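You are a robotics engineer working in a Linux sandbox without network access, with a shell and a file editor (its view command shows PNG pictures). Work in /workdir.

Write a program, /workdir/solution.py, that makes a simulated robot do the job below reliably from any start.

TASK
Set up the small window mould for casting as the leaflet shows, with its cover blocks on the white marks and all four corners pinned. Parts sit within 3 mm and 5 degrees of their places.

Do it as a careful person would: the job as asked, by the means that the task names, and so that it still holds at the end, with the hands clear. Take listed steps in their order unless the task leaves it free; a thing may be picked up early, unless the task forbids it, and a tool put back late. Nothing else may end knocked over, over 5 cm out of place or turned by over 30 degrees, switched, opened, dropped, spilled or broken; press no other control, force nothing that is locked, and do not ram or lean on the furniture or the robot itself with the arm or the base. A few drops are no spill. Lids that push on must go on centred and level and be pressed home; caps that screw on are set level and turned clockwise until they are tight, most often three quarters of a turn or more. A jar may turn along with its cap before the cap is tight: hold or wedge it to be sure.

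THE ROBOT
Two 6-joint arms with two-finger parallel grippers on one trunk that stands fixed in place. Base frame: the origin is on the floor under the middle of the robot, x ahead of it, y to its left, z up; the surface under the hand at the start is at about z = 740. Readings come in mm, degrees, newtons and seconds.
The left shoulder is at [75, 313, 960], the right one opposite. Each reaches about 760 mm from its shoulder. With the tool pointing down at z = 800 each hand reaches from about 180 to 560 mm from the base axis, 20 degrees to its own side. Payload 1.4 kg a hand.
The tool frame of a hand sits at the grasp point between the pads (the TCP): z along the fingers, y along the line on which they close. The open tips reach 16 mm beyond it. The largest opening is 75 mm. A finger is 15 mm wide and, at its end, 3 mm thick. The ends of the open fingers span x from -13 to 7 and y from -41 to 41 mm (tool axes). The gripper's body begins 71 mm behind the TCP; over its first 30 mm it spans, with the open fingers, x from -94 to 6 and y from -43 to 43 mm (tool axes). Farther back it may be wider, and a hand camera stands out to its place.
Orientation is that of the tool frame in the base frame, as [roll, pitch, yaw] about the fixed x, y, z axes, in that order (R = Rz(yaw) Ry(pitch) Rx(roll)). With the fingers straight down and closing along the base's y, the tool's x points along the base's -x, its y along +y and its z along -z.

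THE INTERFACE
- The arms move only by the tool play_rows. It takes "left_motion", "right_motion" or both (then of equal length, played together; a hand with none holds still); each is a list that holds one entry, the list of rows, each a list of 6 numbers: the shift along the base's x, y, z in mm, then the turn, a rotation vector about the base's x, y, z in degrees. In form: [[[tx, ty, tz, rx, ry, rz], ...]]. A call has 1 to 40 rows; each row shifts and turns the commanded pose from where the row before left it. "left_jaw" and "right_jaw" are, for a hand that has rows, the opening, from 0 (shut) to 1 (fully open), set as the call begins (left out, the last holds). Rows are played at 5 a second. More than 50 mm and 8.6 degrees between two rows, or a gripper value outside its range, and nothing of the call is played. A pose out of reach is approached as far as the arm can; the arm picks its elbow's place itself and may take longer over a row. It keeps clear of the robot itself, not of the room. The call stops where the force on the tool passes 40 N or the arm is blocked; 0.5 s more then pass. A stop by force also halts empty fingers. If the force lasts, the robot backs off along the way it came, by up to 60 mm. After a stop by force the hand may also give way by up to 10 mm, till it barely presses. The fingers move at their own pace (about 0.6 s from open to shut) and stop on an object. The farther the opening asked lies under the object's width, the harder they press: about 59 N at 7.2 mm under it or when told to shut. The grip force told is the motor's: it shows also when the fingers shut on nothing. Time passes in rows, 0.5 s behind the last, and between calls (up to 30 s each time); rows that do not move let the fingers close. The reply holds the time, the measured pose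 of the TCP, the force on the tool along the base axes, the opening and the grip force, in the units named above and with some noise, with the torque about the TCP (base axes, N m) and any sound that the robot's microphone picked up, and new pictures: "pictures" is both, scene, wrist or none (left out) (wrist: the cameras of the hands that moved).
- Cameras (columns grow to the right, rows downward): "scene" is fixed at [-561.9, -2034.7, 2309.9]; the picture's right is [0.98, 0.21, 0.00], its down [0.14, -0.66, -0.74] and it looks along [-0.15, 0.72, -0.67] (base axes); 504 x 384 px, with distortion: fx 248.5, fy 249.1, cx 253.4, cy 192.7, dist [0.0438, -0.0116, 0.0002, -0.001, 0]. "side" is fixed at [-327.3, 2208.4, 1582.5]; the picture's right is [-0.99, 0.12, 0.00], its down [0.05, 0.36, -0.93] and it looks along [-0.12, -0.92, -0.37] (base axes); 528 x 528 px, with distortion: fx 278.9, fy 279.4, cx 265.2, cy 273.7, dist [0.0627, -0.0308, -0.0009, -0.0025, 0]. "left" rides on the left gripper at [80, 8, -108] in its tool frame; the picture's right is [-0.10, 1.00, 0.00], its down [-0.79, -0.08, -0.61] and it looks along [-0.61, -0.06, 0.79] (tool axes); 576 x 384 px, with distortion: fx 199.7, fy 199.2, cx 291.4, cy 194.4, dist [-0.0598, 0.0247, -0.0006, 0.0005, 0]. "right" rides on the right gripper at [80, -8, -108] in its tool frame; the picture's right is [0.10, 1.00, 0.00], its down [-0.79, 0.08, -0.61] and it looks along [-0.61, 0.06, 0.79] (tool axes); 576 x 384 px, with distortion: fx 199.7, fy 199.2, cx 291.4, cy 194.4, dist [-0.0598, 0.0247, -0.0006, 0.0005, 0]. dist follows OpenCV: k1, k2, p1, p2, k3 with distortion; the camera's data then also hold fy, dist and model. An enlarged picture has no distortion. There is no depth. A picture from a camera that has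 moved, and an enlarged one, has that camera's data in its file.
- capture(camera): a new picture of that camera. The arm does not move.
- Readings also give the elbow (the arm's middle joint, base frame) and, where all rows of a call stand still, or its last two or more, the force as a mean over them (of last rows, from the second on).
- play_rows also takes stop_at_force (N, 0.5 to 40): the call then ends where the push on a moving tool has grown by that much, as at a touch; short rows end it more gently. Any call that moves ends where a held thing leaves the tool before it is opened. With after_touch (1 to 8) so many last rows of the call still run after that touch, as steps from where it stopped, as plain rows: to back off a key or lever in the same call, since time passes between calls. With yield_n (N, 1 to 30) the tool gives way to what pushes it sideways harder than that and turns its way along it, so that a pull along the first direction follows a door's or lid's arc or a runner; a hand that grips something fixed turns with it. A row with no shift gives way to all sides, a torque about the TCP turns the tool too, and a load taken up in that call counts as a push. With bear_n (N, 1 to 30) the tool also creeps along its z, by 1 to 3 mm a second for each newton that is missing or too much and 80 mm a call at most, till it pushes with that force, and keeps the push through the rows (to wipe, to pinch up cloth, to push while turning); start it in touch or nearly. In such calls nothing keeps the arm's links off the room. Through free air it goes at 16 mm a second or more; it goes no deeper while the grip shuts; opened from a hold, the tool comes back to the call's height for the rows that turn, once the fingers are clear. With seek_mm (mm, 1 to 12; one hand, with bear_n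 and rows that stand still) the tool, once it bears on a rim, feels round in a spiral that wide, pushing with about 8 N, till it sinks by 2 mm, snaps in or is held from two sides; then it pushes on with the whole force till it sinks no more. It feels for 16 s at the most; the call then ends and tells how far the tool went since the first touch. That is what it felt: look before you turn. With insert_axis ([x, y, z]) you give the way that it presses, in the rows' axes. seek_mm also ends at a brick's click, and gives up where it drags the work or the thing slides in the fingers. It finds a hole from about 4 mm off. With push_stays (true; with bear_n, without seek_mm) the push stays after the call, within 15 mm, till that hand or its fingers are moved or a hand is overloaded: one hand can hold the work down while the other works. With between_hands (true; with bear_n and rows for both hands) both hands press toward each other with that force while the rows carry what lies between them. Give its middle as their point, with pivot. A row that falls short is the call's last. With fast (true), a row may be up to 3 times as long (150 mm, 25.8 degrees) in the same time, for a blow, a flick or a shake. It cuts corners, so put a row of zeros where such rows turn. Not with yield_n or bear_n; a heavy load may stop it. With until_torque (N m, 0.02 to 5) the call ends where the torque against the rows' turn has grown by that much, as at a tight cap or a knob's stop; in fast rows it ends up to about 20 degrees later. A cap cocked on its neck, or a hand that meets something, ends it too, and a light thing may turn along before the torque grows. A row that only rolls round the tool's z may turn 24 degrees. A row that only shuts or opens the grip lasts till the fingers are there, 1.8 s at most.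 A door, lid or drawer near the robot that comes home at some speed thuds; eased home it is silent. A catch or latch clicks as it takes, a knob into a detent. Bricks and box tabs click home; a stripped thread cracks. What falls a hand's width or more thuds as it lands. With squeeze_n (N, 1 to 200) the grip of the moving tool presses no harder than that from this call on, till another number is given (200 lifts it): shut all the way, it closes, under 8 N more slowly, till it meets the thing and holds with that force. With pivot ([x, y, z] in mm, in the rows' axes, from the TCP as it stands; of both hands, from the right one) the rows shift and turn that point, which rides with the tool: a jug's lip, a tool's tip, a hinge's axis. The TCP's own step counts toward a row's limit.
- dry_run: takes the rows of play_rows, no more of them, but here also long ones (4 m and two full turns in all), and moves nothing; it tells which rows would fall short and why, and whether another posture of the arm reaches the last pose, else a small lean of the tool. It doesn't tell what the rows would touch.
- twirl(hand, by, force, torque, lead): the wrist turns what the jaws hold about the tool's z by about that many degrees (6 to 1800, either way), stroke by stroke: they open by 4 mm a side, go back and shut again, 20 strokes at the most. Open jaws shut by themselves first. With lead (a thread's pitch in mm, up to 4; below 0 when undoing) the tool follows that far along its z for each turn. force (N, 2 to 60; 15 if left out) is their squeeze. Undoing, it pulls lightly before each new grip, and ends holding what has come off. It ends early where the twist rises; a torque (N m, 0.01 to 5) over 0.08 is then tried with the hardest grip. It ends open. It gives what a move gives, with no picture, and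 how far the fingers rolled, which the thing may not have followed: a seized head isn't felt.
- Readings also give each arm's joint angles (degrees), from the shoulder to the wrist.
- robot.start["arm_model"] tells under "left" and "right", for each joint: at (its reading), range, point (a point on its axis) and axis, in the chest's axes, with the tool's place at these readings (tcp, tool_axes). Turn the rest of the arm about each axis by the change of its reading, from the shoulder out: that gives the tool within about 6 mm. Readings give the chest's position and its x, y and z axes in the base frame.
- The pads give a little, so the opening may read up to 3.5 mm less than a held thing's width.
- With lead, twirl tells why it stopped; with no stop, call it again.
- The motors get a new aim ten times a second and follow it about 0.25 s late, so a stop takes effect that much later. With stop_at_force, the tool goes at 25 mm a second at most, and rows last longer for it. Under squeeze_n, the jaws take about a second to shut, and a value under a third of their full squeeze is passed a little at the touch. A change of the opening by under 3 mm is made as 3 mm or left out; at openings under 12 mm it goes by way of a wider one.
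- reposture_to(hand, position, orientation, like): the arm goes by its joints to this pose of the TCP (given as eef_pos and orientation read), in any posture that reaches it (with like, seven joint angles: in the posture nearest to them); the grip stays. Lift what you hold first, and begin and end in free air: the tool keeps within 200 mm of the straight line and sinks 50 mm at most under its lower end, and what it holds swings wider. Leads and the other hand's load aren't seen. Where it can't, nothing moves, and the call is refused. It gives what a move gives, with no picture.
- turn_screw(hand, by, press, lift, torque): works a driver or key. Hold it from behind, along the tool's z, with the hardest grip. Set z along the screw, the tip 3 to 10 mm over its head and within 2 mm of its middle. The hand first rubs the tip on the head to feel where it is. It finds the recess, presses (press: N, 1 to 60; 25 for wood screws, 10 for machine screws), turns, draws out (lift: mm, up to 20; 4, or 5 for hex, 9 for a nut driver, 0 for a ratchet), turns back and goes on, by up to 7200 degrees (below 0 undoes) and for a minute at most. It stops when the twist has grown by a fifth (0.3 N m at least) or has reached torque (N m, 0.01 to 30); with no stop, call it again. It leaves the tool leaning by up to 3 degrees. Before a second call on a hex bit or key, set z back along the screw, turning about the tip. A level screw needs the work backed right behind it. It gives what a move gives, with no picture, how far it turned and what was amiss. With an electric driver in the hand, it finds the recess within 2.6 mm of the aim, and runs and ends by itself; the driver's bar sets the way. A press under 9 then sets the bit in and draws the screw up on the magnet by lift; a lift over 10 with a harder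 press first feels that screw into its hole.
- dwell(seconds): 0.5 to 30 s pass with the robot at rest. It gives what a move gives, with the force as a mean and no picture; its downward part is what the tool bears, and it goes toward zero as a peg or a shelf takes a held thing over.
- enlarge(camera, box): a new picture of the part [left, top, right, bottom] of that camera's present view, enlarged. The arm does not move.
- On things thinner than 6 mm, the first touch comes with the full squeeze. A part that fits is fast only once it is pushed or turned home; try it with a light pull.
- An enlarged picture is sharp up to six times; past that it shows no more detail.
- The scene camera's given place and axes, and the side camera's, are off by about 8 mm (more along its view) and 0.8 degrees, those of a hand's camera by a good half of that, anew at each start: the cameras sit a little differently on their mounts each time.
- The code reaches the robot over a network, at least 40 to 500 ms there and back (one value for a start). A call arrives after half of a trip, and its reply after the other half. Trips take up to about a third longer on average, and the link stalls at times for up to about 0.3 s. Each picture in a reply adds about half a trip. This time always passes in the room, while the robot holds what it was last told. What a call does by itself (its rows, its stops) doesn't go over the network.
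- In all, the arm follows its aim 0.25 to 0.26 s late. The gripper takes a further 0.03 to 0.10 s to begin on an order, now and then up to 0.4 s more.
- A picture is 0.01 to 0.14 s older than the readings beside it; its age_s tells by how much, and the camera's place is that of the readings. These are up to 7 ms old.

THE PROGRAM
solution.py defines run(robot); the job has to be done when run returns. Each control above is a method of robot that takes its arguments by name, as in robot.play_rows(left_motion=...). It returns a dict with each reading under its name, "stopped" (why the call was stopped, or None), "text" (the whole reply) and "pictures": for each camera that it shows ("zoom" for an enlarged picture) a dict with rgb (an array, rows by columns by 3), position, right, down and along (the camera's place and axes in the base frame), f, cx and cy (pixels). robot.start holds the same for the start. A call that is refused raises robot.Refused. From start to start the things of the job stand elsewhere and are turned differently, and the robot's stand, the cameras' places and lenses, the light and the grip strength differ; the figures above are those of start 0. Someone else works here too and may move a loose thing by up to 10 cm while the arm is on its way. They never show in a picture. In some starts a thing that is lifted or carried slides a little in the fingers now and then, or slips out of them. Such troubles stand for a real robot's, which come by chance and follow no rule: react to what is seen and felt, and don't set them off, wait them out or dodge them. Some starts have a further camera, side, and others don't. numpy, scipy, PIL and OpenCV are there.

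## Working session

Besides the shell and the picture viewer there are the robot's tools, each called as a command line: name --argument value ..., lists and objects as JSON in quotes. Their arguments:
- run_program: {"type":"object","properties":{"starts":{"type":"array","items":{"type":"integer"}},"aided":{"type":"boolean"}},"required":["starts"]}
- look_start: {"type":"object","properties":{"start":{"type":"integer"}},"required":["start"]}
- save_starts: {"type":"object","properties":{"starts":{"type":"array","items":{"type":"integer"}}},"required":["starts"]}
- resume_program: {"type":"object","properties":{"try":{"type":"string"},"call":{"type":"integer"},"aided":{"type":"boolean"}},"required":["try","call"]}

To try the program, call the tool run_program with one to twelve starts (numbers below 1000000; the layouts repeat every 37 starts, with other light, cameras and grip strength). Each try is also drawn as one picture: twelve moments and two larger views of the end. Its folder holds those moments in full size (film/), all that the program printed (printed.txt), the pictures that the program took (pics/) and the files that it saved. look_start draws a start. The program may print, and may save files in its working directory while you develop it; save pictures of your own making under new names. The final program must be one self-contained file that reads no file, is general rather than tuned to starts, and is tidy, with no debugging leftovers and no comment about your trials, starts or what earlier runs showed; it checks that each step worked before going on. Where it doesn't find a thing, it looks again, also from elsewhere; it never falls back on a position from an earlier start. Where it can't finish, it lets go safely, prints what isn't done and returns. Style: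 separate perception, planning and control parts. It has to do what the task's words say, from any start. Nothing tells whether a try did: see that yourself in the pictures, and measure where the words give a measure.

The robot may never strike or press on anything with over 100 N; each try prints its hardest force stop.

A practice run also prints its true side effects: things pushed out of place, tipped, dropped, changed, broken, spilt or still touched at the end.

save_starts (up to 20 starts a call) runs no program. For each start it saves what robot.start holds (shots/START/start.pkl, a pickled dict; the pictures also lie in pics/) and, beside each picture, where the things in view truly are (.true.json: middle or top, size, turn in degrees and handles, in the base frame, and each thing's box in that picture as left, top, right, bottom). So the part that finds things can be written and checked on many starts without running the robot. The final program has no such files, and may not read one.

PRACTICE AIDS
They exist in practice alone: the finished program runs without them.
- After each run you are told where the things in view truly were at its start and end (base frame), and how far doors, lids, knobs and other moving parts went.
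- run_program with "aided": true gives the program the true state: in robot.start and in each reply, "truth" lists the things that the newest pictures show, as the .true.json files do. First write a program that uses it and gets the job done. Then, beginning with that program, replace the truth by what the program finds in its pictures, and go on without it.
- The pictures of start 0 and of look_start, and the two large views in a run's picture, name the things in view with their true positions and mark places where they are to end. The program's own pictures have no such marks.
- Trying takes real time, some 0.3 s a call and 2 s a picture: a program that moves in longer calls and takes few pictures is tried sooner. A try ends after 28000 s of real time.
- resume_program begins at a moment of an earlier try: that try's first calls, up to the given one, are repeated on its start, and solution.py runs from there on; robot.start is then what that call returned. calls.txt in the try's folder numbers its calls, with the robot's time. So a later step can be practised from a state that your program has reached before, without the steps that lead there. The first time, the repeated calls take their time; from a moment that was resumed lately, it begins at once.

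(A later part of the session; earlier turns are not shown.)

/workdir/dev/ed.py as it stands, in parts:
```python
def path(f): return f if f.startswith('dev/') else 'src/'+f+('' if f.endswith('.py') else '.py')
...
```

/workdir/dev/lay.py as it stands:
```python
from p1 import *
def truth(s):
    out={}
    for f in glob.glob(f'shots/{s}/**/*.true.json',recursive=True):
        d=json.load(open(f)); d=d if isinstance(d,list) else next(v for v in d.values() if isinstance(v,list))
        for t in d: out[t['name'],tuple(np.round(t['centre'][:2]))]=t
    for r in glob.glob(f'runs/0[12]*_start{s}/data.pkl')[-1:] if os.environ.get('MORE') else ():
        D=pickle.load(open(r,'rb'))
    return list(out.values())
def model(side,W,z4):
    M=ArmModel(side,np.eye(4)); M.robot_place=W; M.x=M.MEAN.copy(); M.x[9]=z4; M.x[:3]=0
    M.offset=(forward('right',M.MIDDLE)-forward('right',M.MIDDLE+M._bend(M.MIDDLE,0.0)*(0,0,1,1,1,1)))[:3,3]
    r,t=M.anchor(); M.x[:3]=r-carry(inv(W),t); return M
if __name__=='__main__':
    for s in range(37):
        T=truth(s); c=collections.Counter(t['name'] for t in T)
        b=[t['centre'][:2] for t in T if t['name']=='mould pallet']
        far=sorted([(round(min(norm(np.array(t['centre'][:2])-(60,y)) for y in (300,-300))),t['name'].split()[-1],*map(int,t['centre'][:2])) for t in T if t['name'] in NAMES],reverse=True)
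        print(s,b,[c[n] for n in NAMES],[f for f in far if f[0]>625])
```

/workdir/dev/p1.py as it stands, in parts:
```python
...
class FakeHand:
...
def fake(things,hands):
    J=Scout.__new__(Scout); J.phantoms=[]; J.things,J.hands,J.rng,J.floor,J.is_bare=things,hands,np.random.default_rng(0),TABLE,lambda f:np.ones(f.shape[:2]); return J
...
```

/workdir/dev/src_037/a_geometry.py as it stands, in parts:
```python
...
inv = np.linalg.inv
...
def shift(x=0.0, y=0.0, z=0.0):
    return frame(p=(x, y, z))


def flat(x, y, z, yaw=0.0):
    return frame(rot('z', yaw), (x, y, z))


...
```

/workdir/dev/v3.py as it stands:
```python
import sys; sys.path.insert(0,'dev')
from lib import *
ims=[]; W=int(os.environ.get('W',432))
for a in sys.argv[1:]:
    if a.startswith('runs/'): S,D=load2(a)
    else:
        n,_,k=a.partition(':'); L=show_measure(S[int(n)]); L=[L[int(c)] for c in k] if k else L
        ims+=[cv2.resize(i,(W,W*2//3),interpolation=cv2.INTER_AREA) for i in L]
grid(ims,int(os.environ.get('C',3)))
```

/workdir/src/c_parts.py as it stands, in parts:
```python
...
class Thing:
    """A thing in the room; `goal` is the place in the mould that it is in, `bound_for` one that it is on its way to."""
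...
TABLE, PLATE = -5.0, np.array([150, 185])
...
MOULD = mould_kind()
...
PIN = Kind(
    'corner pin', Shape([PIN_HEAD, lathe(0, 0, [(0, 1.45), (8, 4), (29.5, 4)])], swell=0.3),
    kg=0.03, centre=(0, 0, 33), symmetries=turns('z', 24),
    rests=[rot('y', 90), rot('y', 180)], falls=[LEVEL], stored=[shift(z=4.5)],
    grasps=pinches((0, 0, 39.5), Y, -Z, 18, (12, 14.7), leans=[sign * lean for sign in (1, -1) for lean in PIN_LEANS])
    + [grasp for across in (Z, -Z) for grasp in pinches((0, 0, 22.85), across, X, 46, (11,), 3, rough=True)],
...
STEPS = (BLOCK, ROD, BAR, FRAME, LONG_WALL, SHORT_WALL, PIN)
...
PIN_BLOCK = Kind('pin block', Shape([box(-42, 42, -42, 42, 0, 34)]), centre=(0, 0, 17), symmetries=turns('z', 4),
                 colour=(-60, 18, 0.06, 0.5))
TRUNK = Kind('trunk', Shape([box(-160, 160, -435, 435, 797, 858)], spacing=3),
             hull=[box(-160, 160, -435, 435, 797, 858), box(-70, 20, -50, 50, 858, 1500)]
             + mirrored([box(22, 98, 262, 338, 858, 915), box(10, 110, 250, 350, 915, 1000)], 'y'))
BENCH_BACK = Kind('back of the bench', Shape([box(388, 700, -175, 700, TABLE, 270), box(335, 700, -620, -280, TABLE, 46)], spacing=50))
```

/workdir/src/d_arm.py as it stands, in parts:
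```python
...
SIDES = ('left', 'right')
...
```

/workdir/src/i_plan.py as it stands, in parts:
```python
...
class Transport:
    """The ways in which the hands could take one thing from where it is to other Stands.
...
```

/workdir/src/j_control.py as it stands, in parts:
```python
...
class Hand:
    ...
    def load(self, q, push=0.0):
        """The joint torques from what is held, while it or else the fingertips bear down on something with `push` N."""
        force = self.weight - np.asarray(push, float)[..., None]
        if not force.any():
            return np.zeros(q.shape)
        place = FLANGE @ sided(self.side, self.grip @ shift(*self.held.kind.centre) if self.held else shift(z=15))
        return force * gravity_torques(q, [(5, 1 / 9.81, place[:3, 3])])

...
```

```bash
cd /workdir && export OMP_NUM_THREADS=1; python dev/lay.py | cut -c1-170; cat dev/top.py | head -30; python - <<'E'
import glob,re
seen={}
for f in sorted(glob.glob('runs/0*_start*/log.txt')):
    s=int(f.split('start')[1].split('/')[0])
    for l in open(f):
        if l.startswith('  stock corner pin') and 'FALLEN' not in l: seen[s]=(f[5:8],re.findall(r'\(\((-?\d+)\.0\), \((-?\d+)\.0\)',l)); break
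for s in sorted(seen): print(s,seen[s][0],' '.join(f'{a},{b}' for a,b in seen[s][1]))
E
```

```text
0 [] [4, 2, 4, 1, 2, 2, 1, 0, 0] []
1 [] [4, 2, 4, 1, 2, 2, 1, 0, 0] [(695, 'frame', 695, -17), (639, 'block', 678, -461)]
2 [] [4, 2, 4, 1, 2, 2, 1, 0, 0] []
3 [] [4, 2, 4, 1, 2, 2, 1, 0, 0] [(682, 'frame', 692, 44), (667, 'pin', 726, 270)]
4 [] [4, 2, 4, 1, 2, 2, 1, 0, 0] [(688, 'frame', 704, 59), (665, 'pin', 720, 219)]
5 [] [4, 2, 4, 1, 2, 2, 1, 0, 0] [(733, 'block', 773, -132)]
6 [] [4, 2, 4, 1, 2, 2, 1, 0, 0] []
7 [] [4, 2, 4, 1, 2, 2, 1, 0, 0] []
8 [] [3, 2, 4, 1, 2, 2, 2, 0, 0] [(643, 'frame', 641, -25)]
9 [] [4, 2, 4, 1, 2, 2, 1, 0, 0] [(660, 'frame', 654, 12)]
10 [] [4, 2, 4, 1, 2, 2, 1, 0, 0] [(647, 'frame', 637, 8)]
11 [] [4, 2, 4, 1, 2, 2, 1, 0, 0] [(694, 'block', 726, -104), (633, 'block', 641, -50)]
12 [] [4, 2, 4, 1, 2, 2, 1, 0, 0] []
13 [] [4, 2, 4, 1, 2, 2, 1, 0, 0] [(631, 'frame', 618, 5)]
14 [] [4, 2, 4, 1, 2, 2, 1, 0, 0] []
15 [] [4, 2, 4, 1, 2, 2, 1, 0, 0] [(718, 'pin', 772, 396), (707, 'block', 746, -129), (681, 'frame', 703, 76), (663, 'block', 720, -242)]
16 [] [3, 2, 4, 1, 2, 2, 2, 0, 0] [(749, 'pin', 808, 257), (736, 'frame', 745, 32), (677, 'pin', 737, 285), (638, 'block', 697, -343)]
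17 [] [4, 2, 4, 1, 2, 2, 1, 0, 0] []
18 [] [4, 2, 4, 1, 2, 2, 1, 0, 0] []
19 [] [4, 2, 4, 1, 2, 2, 1, 0, 0] [(656, 'frame', 685, 100), (634, 'block', 680, -167)]
20 [] [3, 2, 4, 1, 2, 2, 2, 0, 0] [(667, 'block', 662, -12), (635, 'pin', 684, 419)]
21 [] [4, 2, 4, 1, 2, 2, 1, 0, 0] [(639, 'block', 665, -94)]
22 [] [4, 2, 4, 1, 2, 2, 1, 0, 0] []
23 [] [4, 2, 4, 1, 2, 2, 1, 0, 0] [(626, 'block', 612, 4)]
24 [] [4, 2, 4, 1, 2, 2, 1, 0, 0] [(678, 'block', 721, -147), (630, 'block', 656, -96)]
25 [] [4, 2, 4, 1, 2, 2, 1, 0, 0] [(673, 'pin', 731, 347)]
26 [] [4, 2, 4, 1, 2, 2, 1, 0, 0] []
27 [] [4, 2, 4, 1, 2, 2, 1, 0, 0] [(635, 'pin', 683, 424)]
28 [] [4, 2, 4, 1, 2, 2, 1, 0, 0] [(657, 'frame', 653, -16), (628, 'block', 669, -453)]
29 [] [4, 2, 4, 1, 2, 2, 1, 0, 0] [(707, 'frame', 708, -17), (668, 'pin', 728, 306)]
30 [] [4, 2, 4, 1, 2, 2, 1, 0, 0] []
31 [] [4, 2, 4, 1, 2, 2, 1, 0, 0] []
32 [] [4, 2, 4, 1, 2, 2, 1, 0, 0] [(712, 'frame', 710, 9), (668, 'block', 716, -173), (641, 'block', 697, -367)]
33 [] [4, 2, 4, 1, 2, 2, 1, 0, 0] []
34 [] [4, 2, 4, 1, 2, 2, 1, 0, 0] [(673, 'frame', 685, 50), (663, 'block', 695, -109)]
35 [] [4, 2, 4, 1, 2, 2, 1, 0, 0] []
36 [] [4, 2, 4, 1, 2, 2, 1, 0, 0] []
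from lib import *
def draw(things,extra=(),k=0.62,title=''):
    im=np.full((int(720*k),int(1250*k),3),255,np.uint8); px=lambda p:np.rint(np.c_[(625-p[:,1])*k,(500-p[:,0])*k]).astype(np.int32)
    for t,col in [(t,(150,150,150) if t.kind in(TRUNK,BENCH_BACK,MOULD) else (0,0,0)) for t in things]+list(extra):
        for lo,hi in t.kind.boxes: cv2.polylines(im,[cv2.convexHull(px(carry(t.pose,box(*np.c_[lo,hi].ravel()))))],True,col,1)
    cv2.putText(im,title,(5,20),0,.6,(255,0,0),1); return im
if __name__=='__main__':
    ims=[]
    for r in sys.argv[1:]:
        J=load_state(r,int(sorted(glob.glob(f'runs/{r}/state*'))[0][-8:-4])); ims.append(draw(J.things,title=r))
    grid(ims,2)
0 032 312,169 243,126 330,376 71,492
1 044 315,236 214,177 188,243 347,359
2 037 -60,495 311,285 148,516 355,266
3 037 253,360 152,279 237,208 293,261
4 032 21,519 -77,505 289,156 288,109
5 044 323,191 -17,508 246,151 286,247
6 032 320,229 321,379 194,199 273,119
7 037 42,497 326,152 318,332 226,441
8 037 -77,472 187,182 335,129 252,365
9 035 237,162 293,236 274,349 236,374
10 037 75,522 310,209 196,178 217,341
11 044 320,189 39,479 191,180 254,378
12 033 -150,500 -19,520 248,115 304,347
13 028 24,490 296,264 160,471 294,166
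14 028 268,352 275,213 286,151 323,236
15 044 330,298 317,153 173,171 257,162
16 044 178,445 265,182 5,285 319,151
17 028 318,150 194,144 127,294 267,374
18 028 309,132 228,141 325,222 259,387
19 044 82,418 144,230 231,173 334,303
21 028 256,137 314,289 255,213 351,243
22 028 289,367 53,518 194,184 258,98
23 028 225,352 141,336 293,158 226,181
26 028 234,353 265,167
29 044 315,136 290,298 308,213 215,138
32 044 216,347 345,193 201,172
```

```bash
cd /workdir && export OMP_NUM_THREADS=1; python dev/top.py 044_start1 044_start15 044_start16 044_start19 044_start32 044_start5
```

```text
(no output)
```

View /workdir/pics/mont.png

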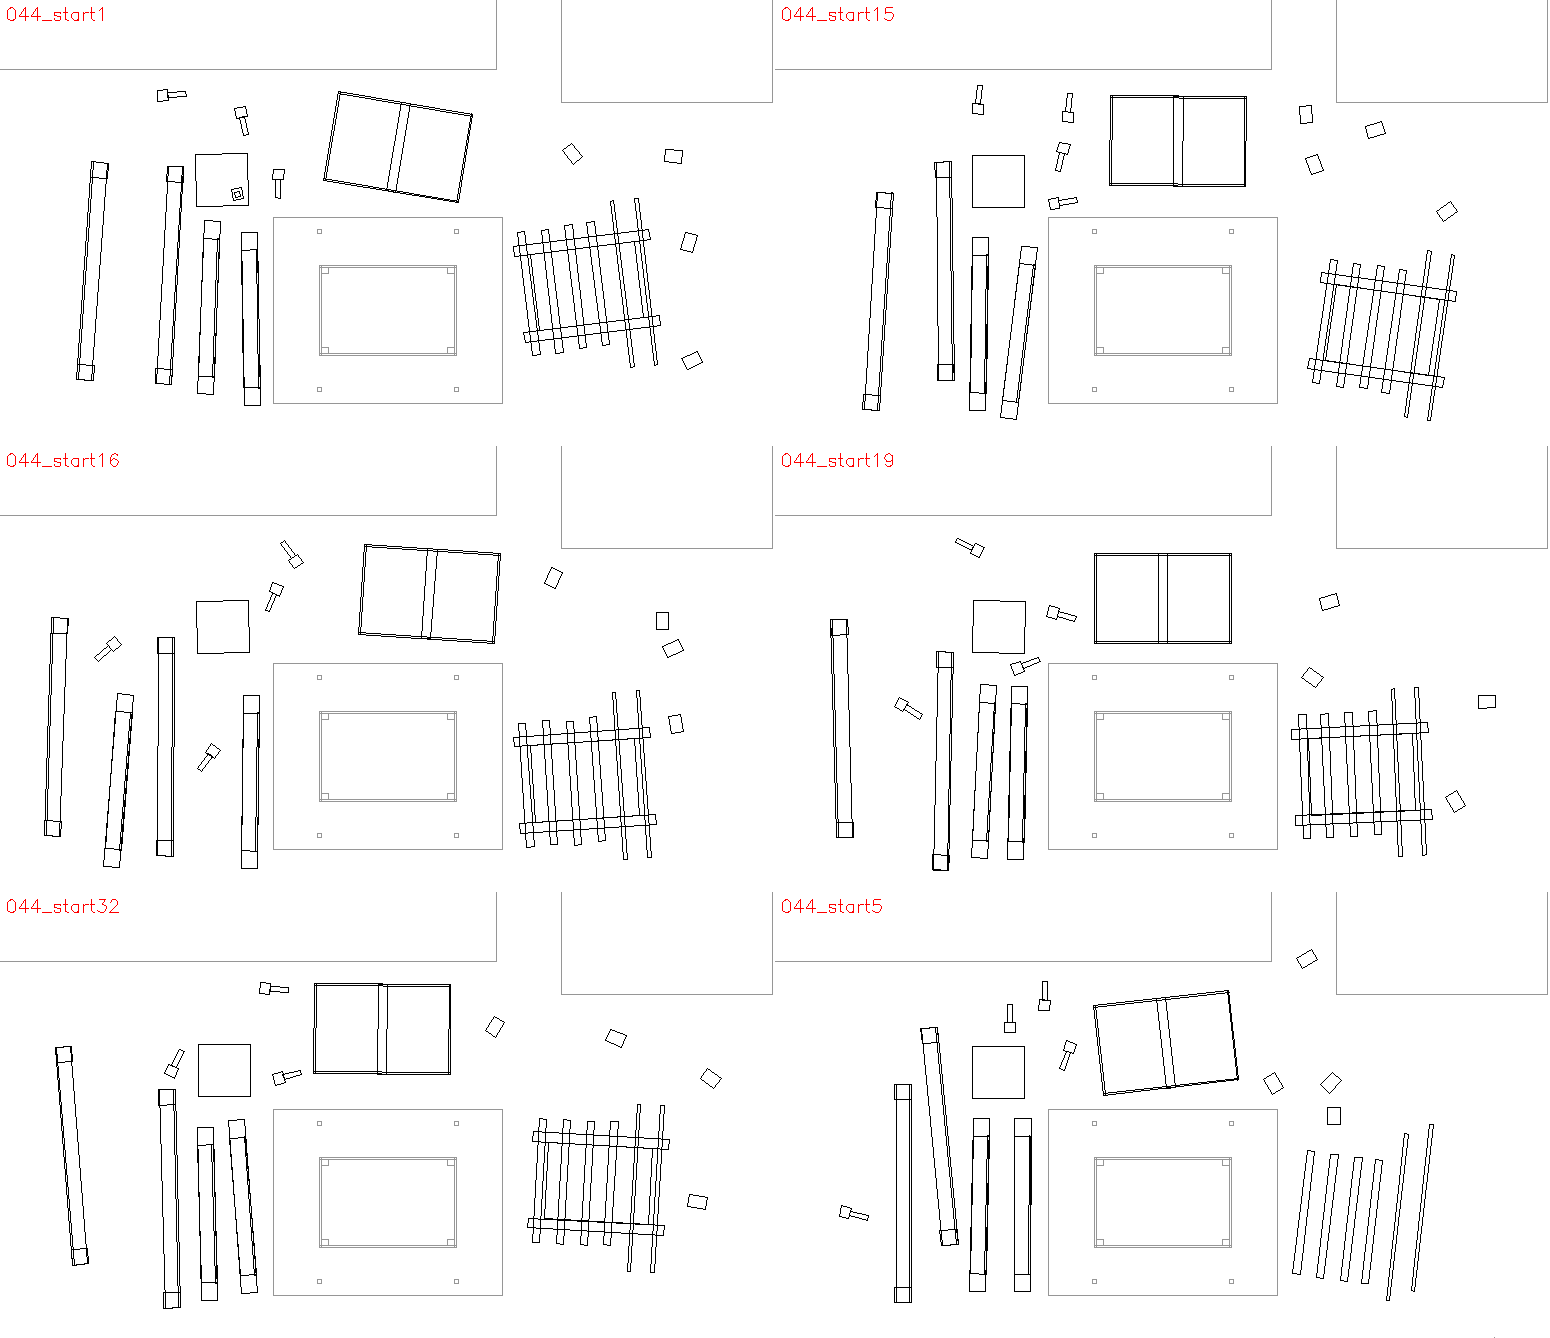

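```bash
cd /workdir && export OMP_NUM_THREADS=1; cat > dev/q2.py <<'E'
import sys; sys.path.insert(0,'dev')
from lay import *
W=inv(flat(430,50,745))
for z4 in (0.8,-4):
    hands=[FakeHand(model(s,W,z4)) for s in SIDES]; print('offset',hands[0].model.offset, hands[0].model.shoulder_place)
    base=[Thing(TRUNK,W),Thing(MOULD,np.eye(4)),Thing(BENCH_BACK,np.eye(4)),Thing(PIN_BLOCK,flat(210,265,TABLE))]+[Thing(k,g) for k in STEPS[3:6] for g in k.goals]
    t0=time.time(); n=0
    for x in (340,320,300,280,260,240):
        line=f'{x}: '
        for y in (400,340,265,190,140):
            for yaw in (0,45,90,135,180,225,270,315):
                t=Thing(PIN,flat(x,y,TABLE,yaw)@shift(x=-33)@PIN.rests[0]); J=fake(base+[t],hands)
                a=Transport(J,t).awkwardness; n+=1; line+='.' if a>9.5 else str(int(round(a)))
            line+='  '
        print(line)
    print((time.time()-t0)/n)
E
python dev/q2.py
```

```text
offset [ 2.91  0.   -0.6 ] [-367.04  250.    214.15]
340: ...5....  ........  ........  ......4.  ........  
320: ..353.45  ..34263.  ....4...  ..34.43.  ..3..44.  
300: 2.342434  2433243.  2.5.2.5.  .333.334  .434.334  
280: 23332223  23222223  3.......  .222.223  .322.323  
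260: 22232223  22222223  ........  .322.222  .322.322  
240: 22222222  22222222  ........  ..222222  42222222  
0.022670834263165792
offset [-17.31   0.     2.49] [-386.75  250.    217.44]
340: ........  ........  ........  ........  ........  
320: ........  ........  ........  ........  ........  
300: ..45...5  ..4.3...  ..7...7.  ..3..43.  ..4...4.  
280: 3.342435  2.3.243.  ........  ..34..34  .434..3.  
260: 24332234  23332333  ........  ..33..33  ..42..33  
240: 22232223  22222323  ........  ..23..22  .322.322  
0.015918264786402386
```

```bash
cd /workdir && export OMP_NUM_THREADS=1; python - <<'E'
import pickle,glob,numpy as np
seen={}
for f in sorted(glob.glob('runs/044_start*/data.pkl')+glob.glob('runs/037_start*/data.pkl')):
    D=pickle.load(open(f,'rb')); W=D['world']
    for d in D['shots']:
        for t in d['truth'] or []:
            if t['name'] in('leaflet','cast ventilator'): seen[f.split('/')[1][4:],t['name']]=((W@np.r_[t['centre'],1])[:3].round(),t.get('size'),t['yaw'],t['tilt'])
for k in sorted(seen): 
    if k[1]=='leaflet': print(k[0],*seen[k],'|',*seen.get((k[0],'cast ventilator'),()))
E
grep -n "look" runs/044_start32/log.txt | head -3; python - <<'E'
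import sys; sys.path.insert(0,'dev')
from lib import *
D=pickle.load(open('runs/044_start32/data.pkl','rb'))
for d in D['shots'][:45]:
    c=d['camera0']; 
    if d['side']=='left' and d['n']>40: print(d['n'],c[:3,3].round(),c[:3,2].round(1),end=' | ')
E
```

```text
start1 [487. -26. 128.] [420.0, 193.0, 265.0] -91.0 0 | [ 450. -450.   20.] [300.0, 225.0, 50.0] -94.0 0
start10 [482.   3. 128.] [420.0, 193.0, 265.0] -94.0 0 |
start11 [481. -46. 128.] [420.0, 193.0, 265.0] -91.0 0 | [ 450. -450.   20.] [300.0, 225.0, 50.0] -94.0 0
start16 [487.  29. 128.] [420.0, 193.0, 265.0] -89.0 0 | [ 450. -450.   20.] [300.0, 225.0, 50.0] -94.0 0
start19 [465.  -8. 128.] [420.0, 193.0, 265.0] -88.0 0 | [ 450. -450.   20.] [300.0, 225.0, 50.0] -94.0 0
start29 [487. -19. 128.] [420.0, 193.0, 265.0] -92.0 0 | [ 450. -450.   20.] [300.0, 225.0, 50.0] -94.0 0
start5 [490.  74. 128.] [420.0, 193.0, 265.0] -89.0 0 | [ 450. -450.   20.] [300.0, 225.0, 50.0] -94.0 0
start7 [493. 126. 128.] [420.0, 193.0, 265.0] -89.0 0 | [ 450. -450.   20.] [300.0, 225.0, 50.0] -94.0 0
start8 [487. -49. 128.] [420.0, 193.0, 265.0] -87.0 0 | [ 450. -450.   20.] [300.0, 225.0, 50.0] -94.0 0
13:    look 81 r free
17:    look 83 r free
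18:    look 85 r free
61 [ 34. 174. 315.] [ 0.4  0.6 -0.7] | 63 [  5. 442. 311.] [ 0.4  0.5 -0.8] | 65 [-195.  337.  317.] [ 0.4 -0.2 -0.9] | 67 [ 82. 207. 252.] [ 0.9  0.2 -0.3] | 69 [-88. 261. 260.] [ 0.3 -0.4 -0.9] | 71 [ 72. 557. 281.] [ 0.7 -0.4 -0.7] | 73 [102. 374. 236.] [ 1.   0.1 -0.2] | 75 [-52.  59. 280.] [ 0.6  0.5 -0.6] | 127 [  5.  99. 159.] [-0.1 -0.7 -0.7] | 
```

```bash
cd /workdir && export OMP_NUM_THREADS=1; W=760 C=2 python dev/v3.py runs/044_start32 67 73
```

```text
(no output)
```

View /workdir/pics/mont.png

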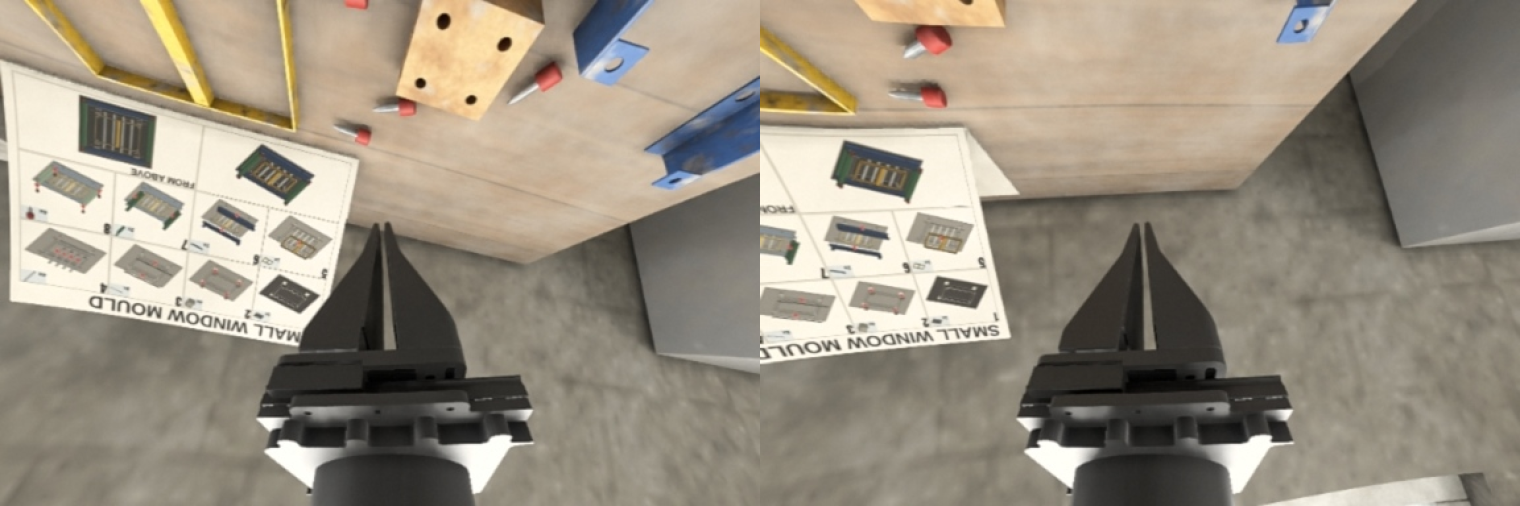

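```bash
cd /workdir && cat src/g_chart.py; grep -n "stock" runs/044_start32/log.txt | head -9 | cut -c1-200; grep -n "stock bar rest" runs/044_start5/log.txt | cut -c1-200; grep -h "SHORT$" runs/0{32,33,35,37,44}_start*/log.txt | cut -c1-30 | sort | uniq -c
```

```text
# ============================================================================ perception: finding things on the bench

BENCH = np.array([(x, y, TABLE) for x in range(-200, 401, 30) for y in range(-630, 631, 30)], float)
OFF_MOULD = (np.abs(BENCH[:, 0]) > 160) | (np.abs(BENCH[:, 1]) > 195)
MOULD_FEATURES = np.array([(x, y, 0.0) for x in (-110, 0, 110) for y in (-130, 0, 130)])


def view_worth(cameras, points, screens):
    """How well each camera shows each point: 1 if near, from above and clear of the hand.

    screens are (shape, pose, margin) of what else may be in the way.
    """
    rays = points - cameras[:, None, :3, 3]
    local, distance = rays @ cameras[:, :3, :3], norm(rays, axis=2)
    x, y = np.moveaxis(local[..., :2] / np.maximum(local[..., 2:], 1), 2, 0)
    shown = (np.abs(x) < 1.35) & (y > -0.92) & (y < np.minimum(-0.18 + 1.1 * np.abs(x), 0.33))
    for shape, pose, margin in screens:
        local = carry(inv(pose), points)
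        for row, eye in zip(shown, carry(inv(pose), cameras[:, :3, 3])):
            row[row] = ~shape.hides(eye, local[row], margin)
    return shown * np.clip((560 - distance) / 200, 0, 1) * np.clip((-rays[..., 2] / distance - 0.45) / 0.3, 0, 1)


def wood_tones(shot, things):
    """The tones of the bench's top in this shot, or None if it shows little of it."""
    cells = BENCH[OFF_MOULD][shot.shows(BENCH[OFF_MOULD], things)]
    if len(cells) < 60:
        return None
    u, v = shot.views[0].project(carry(inv(shot.camera), cells)).round().astype(int).T
    return np.median(shot.tones[v, u], axis=0)


def look_up(grid, low, cell, places):
    cells = np.clip((places - low) / cell, 0, np.array(grid.shape) - 1).astype(int)
    return grid[cells[..., 0], cells[..., 1]]


class Chart:
    """Part of the bench from above, as several shots show it. Rows run along x, columns along y."""

    CELL, COARSE = 2.5, 8

    def __init__(self, shots, trunk, low=(-240, -660), high=(440, 660)):
        self.shots, self.trunk, self.low, self.layers = shots, trunk, np.array(low, float), {}
        self.size = np.ceil((np.array(high) - low) / self.CELL / self.COARSE).astype(int)

    def bareness(self):
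        """A function that tells which (x, y) places show the bench's bare wood."""
        return functools.partial(look_up, self.layer(None, TABLE) > 0.3, self.low, self.CELL)

    def layer(self, colour, z):
        """At each cell of this height, the share of the views in which it has the colour."""
        if (colour, z) not in self.layers:
            grid = self.low + (np.indices(self.size).reshape(2, -1).T + 0.5) * self.CELL * self.COARSE
            points, size = np.c_[grid, np.full(len(grid), z)], tuple(self.size[::-1] * self.COARSE)
            total, weights = 0.0, 0.002
            for shot in self.shots:
                rays, view = points - shot.camera[:3, 3], shot.views[0]
                local, distance = rays @ shot.camera[:3, :3], norm(rays, axis=1)
                weight = np.clip((650 - distance) / 300, 0, 1) ** 2 * np.clip(-3 * rays[:, 2] / distance - 1, 0, 1)
                weight *= local[:, 2] > 0.42 * distance
                back = inv(self.trunk.pose)
                weight *= ~self.trunk.kind.shape.hides(carry(back, shot.camera[:3, 3]), carry(back, points), 12)
                if weight.any():
                    pixels = cv2.resize(view.project(local).reshape(*self.size, 2).astype(np.float32), size)
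                    seen = cv2.remap(np.dstack([shot.tint(colour), shot.unmasked]), pixels, None, cv2.INTER_LINEAR)
                    weight = cv2.resize(weight.reshape(self.size).astype(np.float32), size) * seen[..., 1] ** 2
                    total, weights = total + weight * seen[..., 0], weights + weight
            self.layers[colour, z] = (total / weights + np.zeros(size[::-1])).astype(np.float32)
        return self.layers[colour, z]

    def guesses(self, kind, rest, count):
        """The likeliest (score, pose) of a thing that rests so, from its colour inside its footprint and not around."""
        corners = carry(rest, kind.painted.corners)
        low, high = corners.min(0), corners.max(0)
        levels = [(low[2] + high[2]) / 2] if high[2] - low[2] < 21 else [low[2] + 1.5, high[2] - 1.5]
        pool = 1 if kind.small or len(levels) == 1 else 2
        middle, reach = (low + high) / 2 * (1, 1, 0), int((norm(high[:2] - low[:2]) / 2 + 15) / self.CELL / pool)
        flat_grid = (np.indices((2 * reach + 1,) * 2).reshape(2, -1).T - reach) * self.CELL * pool + middle[:2]
        stencils = []
        for z in levels:
            distance = kind.painted.distance(carry(inv(rest), np.c_[flat_grid, np.full(len(flat_grid), z)]))
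            inside, around = distance < 1.2 * pool - 0.4, (distance > 4) & (distance < 10)
            stencil = (inside / inside.sum() - 0.7 * around / around.sum()).reshape(2 * reach + 1, -1)
            layer = cv2.resize(self.layer(kind.colour, round(z, 1)), None, fx=1 / pool, fy=1 / pool, interpolation=cv2.INTER_AREA)
            stencils.append((layer, stencil.astype(np.float32)))
        period = 360 if len(kind.symmetries) == 1 else 180
        yaws = np.linspace(0, period, max(int(period * reach / 100), 1) if kind.painted is kind.shape else 1, endpoint=False)
        best, best_yaw = np.zeros_like(stencils[0][0]), np.zeros_like(stencils[0][0])
        for yaw in yaws:
            turn = cv2.getRotationMatrix2D((reach, reach), yaw, 1)
            score = np.mean([cv2.filter2D(layer, -1, cv2.warpAffine(stencil, turn, stencil.shape), borderType=cv2.BORDER_CONSTANT)
                             for layer, stencil in stencils], axis=0)
            best_yaw[score > best], best = yaw, np.maximum(best, score)
        labels, number = ndimage.label((best == ndimage.maximum_filter(best, 7)) & (best > 0.15), np.ones((3, 3)))
        peaks = np.rint(ndimage.center_of_mass(best, labels, np.arange(number) + 1)).astype(int)
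        peaks = sorted(peaks, key=lambda cell: -best[tuple(cell)])[:count]
        return [(best[tuple(cell)], flat(*self.low + (cell + 0.5) * self.CELL * pool, 0, best_yaw[tuple(cell)]) @ shift(*-middle) @ rest)
                for cell in peaks]


def distances_between(thing, other):
    """How far the points along each thing's edges are from the other thing; negative if inside."""
    if norm(thing.centre - other.centre) > thing.kind.radius + other.kind.radius + 30:
        return np.array([30.0])
    return np.concatenate([b.kind.shape.distance(carry(inv(b.pose) @ a.pose, a.kind.outline)) for a, b in ((thing, other), (other, thing))])


def is_possible(thing, things, strict=True):
    """Whether the thing can be where it seems to be, beside the things that are known."""
    x, y, _ = thing.centre
    if not (-215 < x < 430 and abs(y) < 655):
        return False
    if is_standing_pin(thing):
        holders = [(t.centre, 45) for t in things if t.kind is PIN_BLOCK] + [(goal[:3, 3], 7) for goal in PIN.goals]
        if not any(norm((place - thing.centre)[:2]) < reach for place, reach in holders):
            return False
        things = [other for other in things if other.kind is PIN]
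    for other in (other for other in things if other.kind is not TRUNK):
        apart = distances_between(thing, other)
        if other.kind is thing.kind and (norm(other.centre - thing.centre) < 9 or np.mean(apart < 2) > 0.35):
            return False
        if apart.min() < (-1.2 if strict and other.kind in (LONG_WALL, SHORT_WALL, ROD) else -3.5):
            return False
    return True


def ground_map(things):
    """A function that tells the height of the highest known surface at (x, y) places."""
    low, cell, heights = np.array([-260, -700]), 2.0, np.full((380, 700), TABLE, np.float32)
    solids = [carry(t.pose, solid) for t in things if t.kind not in (TRUNK, BENCH_BACK) for solid in t.kind.shape.solids]
    for solid in sorted(solids, key=lambda solid: solid[:, 2].max()):
        outline = cv2.convexHull(((solid[:, :2] - low) / cell)[:, ::-1].astype(np.int32))
        cv2.fillConvexPoly(heights, outline, float(solid[:, 2].max()))
    return functools.partial(look_up, heights, low, cell)


def come_to_rest(thing, ground, leeway, slopes=(0,)):
    """Lays the thing on what is under it, at one of the slopes. Tells whether that was within `leeway` of its height."""
    points, centre = carry(thing.pose, thing.kind.painted.points[::3]), thing.centre
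    heights, arms = ground(points[:, :2]), (points - centre)[:, :2]
    near = heights < points[:, 2].min() + leeway + np.max(slopes) * norm(arms, axis=1)
    tilts = np.array(list(itertools.product(slopes, slopes)))
    rises = (np.where(near, heights, TABLE) - points[:, 2] - tilts @ arms.T).max(1)
    best = np.argmin(rises + 10 * norm(tilts, axis=1))
    about_y, about_x = np.degrees(np.arctan(tilts[best])) * (-1, 1)
    thing.pose = nudged(thing.pose, centre, (0, 0, rises[best], about_x, about_y, 0))
    return abs(rises[best]) < leeway


def bed_down(thing, cov, ground):
    """Corrects the pose of a small thing, whose covariance is cov, if it seems to lie flat on what is under it."""
    kind, centre = thing.kind, thing.centre
    ups = (np.array(kind.lies)[:, None] @ kind.symmetries)[..., 2, :3].reshape(-1, 3) @ thing.pose[:3, :3].T
    tilt = np.degrees(np.cross(ups[np.argmax(ups[:, 2])], Z))
    level = Thing(kind, nudged(thing.pose, centre, np.r_[0, 0, 0, tilt]))
    if norm(tilt) < 13 and come_to_rest(level, ground, 7):
        thing.pose = shift(*cov[:2, 2] / cov[2, 2] * (level.centre - centre)[2]) @ level.pose


def best_shots(shots, thing, things, count=3):
    points = carry(thing.pose, thing.kind.outline[::3])
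    worth = [shot.shows(points, things, thing).mean() / max(norm(thing.centre - shot.camera[:3, 3]), 200) ** 2
             if shot.shows(points).any() else 0 for shot in shots]
    return [shots[i] for i in np.argsort(worth)[::-1][:count] if worth[i] > 0.25 * max(worth)]


def laid_out(chart, kind, things):
    """Guessed (score, thing) of a kind, lying tidily on the bench or in its holder."""
    ground, guesses = ground_map(things), []
    holder_known = any(t.kind is (PIN_BLOCK if kind is PIN else RACK) for t in things)
    for rest in kind.stored if kind.shape.endless else kind.rests[:1] + kind.stored:
        for score, pose in chart.guesses(kind, shift(z=TABLE) @ rest, 40):
            held_up = rest is kind.rests[0] or not holder_known or come_to_rest(Thing(kind, pose), ground, 6)
            if held_up and (np.abs(carry(pose, kind.centre)[:2]) > PLATE).any():
                guesses.append((score, Thing(kind, pose)))
    return guesses


def strewn(chart, kind, things):
    """Guessed (score, thing) of a kind, lying anyhow and on anything."""
    ground, guesses = ground_map(things), []
    slopes = (0,) if kind.small else np.linspace(-0.3, 0.3, 31)
    for rest in kind.lies[:1] if kind.small else kind.lies:
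        alike = []
        for level in TABLE + np.arange(0, 61 if kind.small or kind.shape.endless else 41, 10):
            for score, pose in chart.guesses(kind, shift(z=level) @ rest, 12):
                thing = Thing(kind, pose)
                if come_to_rest(thing, ground, 8, slopes):
                    alike.append((score, thing))
        for score, thing in sorted(alike, key=lambda guess: -guess[0]):
            if not any(np.less(thing.misfit(other.pose), (9, 180 if kind.small else 8)).all() for _, other in guesses):
                guesses.append((score, thing))
    return guesses


def loose_spread(thing):
    """The covariance of a pose that has been guessed for a thing lying anyhow."""
    return spread_of((2.5, 2.5, 2.5, 4, 4, 10) if thing.kind.small else (5, 5, 3, 6, 2, 1.5), rot('z', yaw_of(thing.pose)))


def find_things(chart, kind, things, count, fallen=False, phantoms=()):
    """Up to `count` further things of a kind: guessed from the chart, confirmed by their edges.

    Guesses count less near phantoms, things that turned out not to be there.
    """
    guesses = [(score - 0.3 * sum(t.kind is kind and norm(t.centre - thing.centre) < 0.15 * kind.radius + 10 for t in phantoms), thing)
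               for score, thing in (strewn if fallen else laid_out)(chart, kind, things) if score > 0.25]
    fixtures, found = [t for t in things if t.kind in (MOULD, BENCH_BACK, PIN_BLOCK, kind)], []
    least = (0.9 if kind.small else 0.7) - 0.1 * fallen
    possible = ((score, thing) for score, thing in sorted(guesses, key=lambda guess: -guess[0])
                if is_possible(thing, fixtures + [sure for merit, sure in found if merit > least + 0.35], not fallen))
    for score, thing in itertools.islice(possible, count + 4 + 2 * fallen):
        shots = best_shots(chart.shots, thing, things)
        if shots:
            cov = loose_spread(thing) if fallen else spread_of((2.5, 2.5, 0, 0, 0, 10) if kind.small else (5, 5, 0, 0, 0, 1))
            fit, _ = best_fit(shots, thing, things, cov, tumbled_poses(thing) if fallen else rival_poses(thing))
            if fit.count > 25 and fit.support > 0.35:
                found.append((fit.support + 0.5 * score, thing))
                thing.dev = (fit.support, score)
    accepted = []
    for merit, thing in sorted(found, key=lambda entry: -entry[0]):
        if merit > least and is_possible(thing, things + accepted, not fallen):
            accepted.append(thing)
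    return accepted[:count]
1:  stock long wall [((75.0), (517.0), (0.78), (0.52)), ((6.0), (345.0), (0.62), (0.45))] 
2:  stock short wall [((-6.0), (228.0), (0.97), (0.6)), ((-18.0), (286.0), (0.74), (0.57))] 
3:  stock core frame [((280.0), (9.0), (0.9), (0.59))] 
4:  stock pin block [((213.0), (263.0), (0.76), (0.63))] 
5:  stock bar rest [((30.0), (-340.0), (0.63), (0.54))] 
6:  stock grille bar [((31.0), (-359.0), (0.92), (0.88)), ((33.0), (-283.0), (0.8), (0.86)), ((31.0), (-321.0), (0.78), (0.88)), ((35.0), (-244.0), (0.77), (0.87))] 
7:  stock ribbed rod [((24.0), (-397.0), (0.97), (0.76)), ((21.0), (-435.0), (0.98), (0.74))] 
8:  stock corner pin [((216.0), (347.0), (0.84), (0.71)), ((345.0), (193.0), (0.74), (0.8)), ((201.0), (172.0), (0.64), (0.8))] SHORT
9:  stock cover block [((1.0), (-499.0), (0.85), (0.93)), ((200.0), (-520.0), (0.76), (0.83)), ((265.0), (-368.0), (0.75), (0.79)), ((284.0), (-173.0), (0.68), (0.81))] 
5:  stock bar rest [] SHORT
      1   stock bar rest [] SHORT
      1   stock corner pin [((144.0), 
      1   stock corner pin [((153.0), 
      1   stock corner pin [((216.0), 
      1   stock corner pin [((227.0), 
      1   stock corner pin [((296.0), 
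      1   stock corner pin [((322.0), 
      1   stock corner pin [((326.0), 
     12   stock corner pin [] SHORT
      2   stock long wall [] SHORT
```

```bash
cd /workdir && sed -n 1,20p src/a_geometry.py; grep -n "^def " src/a_geometry.py; grep -n "^def way" -A10 src/a_geometry.py; grep -n "^def nudged" -A5 src/a_geometry.py; grep -n "^def tumbled_poses" -A14 src/f_shots.py; cat dev/ed.py; cp -r src dev/src_044
```

```text
"""Sets up the small window mould: cover blocks, rods, grille bars, core frame, walls, pins.

Parts: geometry and part models, perception, the arm's model, control, planning, the job.
Units are mm and degrees; poses are 4x4 matrices.
"""
import collections
import contextlib
import functools
import itertools

import cv2
import numpy as np
from scipy import ndimage
from scipy.linalg import block_diag
from scipy.sparse.csgraph import dijkstra
from scipy.spatial import ConvexHull
from scipy.spatial.transform import Rotation

inv = np.linalg.inv
norm = np.linalg.norm
26:def rot(axis, deg):
35:def frame(R=None, p=(0, 0, 0)):
43:def shift(x=0.0, y=0.0, z=0.0):
47:def flat(x, y, z, yaw=0.0):
51:def rotvec(R):
55:def twist(v):
60:def untwist(T):
64:def step(A, B):
69:def stepped(A, v):
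73:def way(start, *ends, pace=2.5):
84:def carry(T, points):
88:def yaw_of(T):
92:def lean_of(T):
96:def wrap(deg, period=360.0):
100:def unit(v):
73:def way(start, *ends, pace=2.5):
74-    """Poses that lead from start through the ends in straight steps of `pace` mm at most."""
75-    poses = []
76-    for end in ends:
77-        v = step(start, end)
78-        count = int(max(norm(v[:3]), 4 * norm(v[3:])) / pace) + 1
79-        poses += [stepped(start, v * (i + 1) / count) for i in range(count)]
80-        start = end
81-    return np.array(poses)
82-
83-
202:def tumbled_poses(thing):
203-    """The poses of a small thing in all the ways it can lie at its place; the rival poses of a large one."""
204-    kind = thing.kind
205-    if not kind.small:
206-        return rival_poses(thing, (0, -12, 12))
207-    place = np.r_[carry(thing.pose, kind.middle)[:2], carry(thing.pose, kind.painted.corners)[:, 2].min()]
208-    poses = [thing.pose]
209-    for rest, yaw in itertools.product(kind.lies, range(0, 360, 30)):
210-        pose = flat(*place, yaw) @ shift(*-carry(rest, kind.middle)[:2]) @ rest
211-        if all(Thing(kind, pose).misfit(other)[1] > 5 for other in poses):
212-            poses.append(pose)
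213-    return poses
214-
215-
216-def slipped_poses(thing, tool):
def path(f): return f if f.startswith('dev/') else 'src/'+f+('' if f.endswith('.py') else '.py')
def sub(f,a,b):
    f=path(f); s=open(f).read(); assert s.count(a)==1,(f,a[:80],s.count(a)); open(f,'w').write(s.replace(a,b))
def cut(f,a,b,new):
    f=path(f); s=open(f).read(); i=s.index(a); j=s.index(b,i) if b else len(s); open(f,'w').write(s[:i]+new+s[j:])
```

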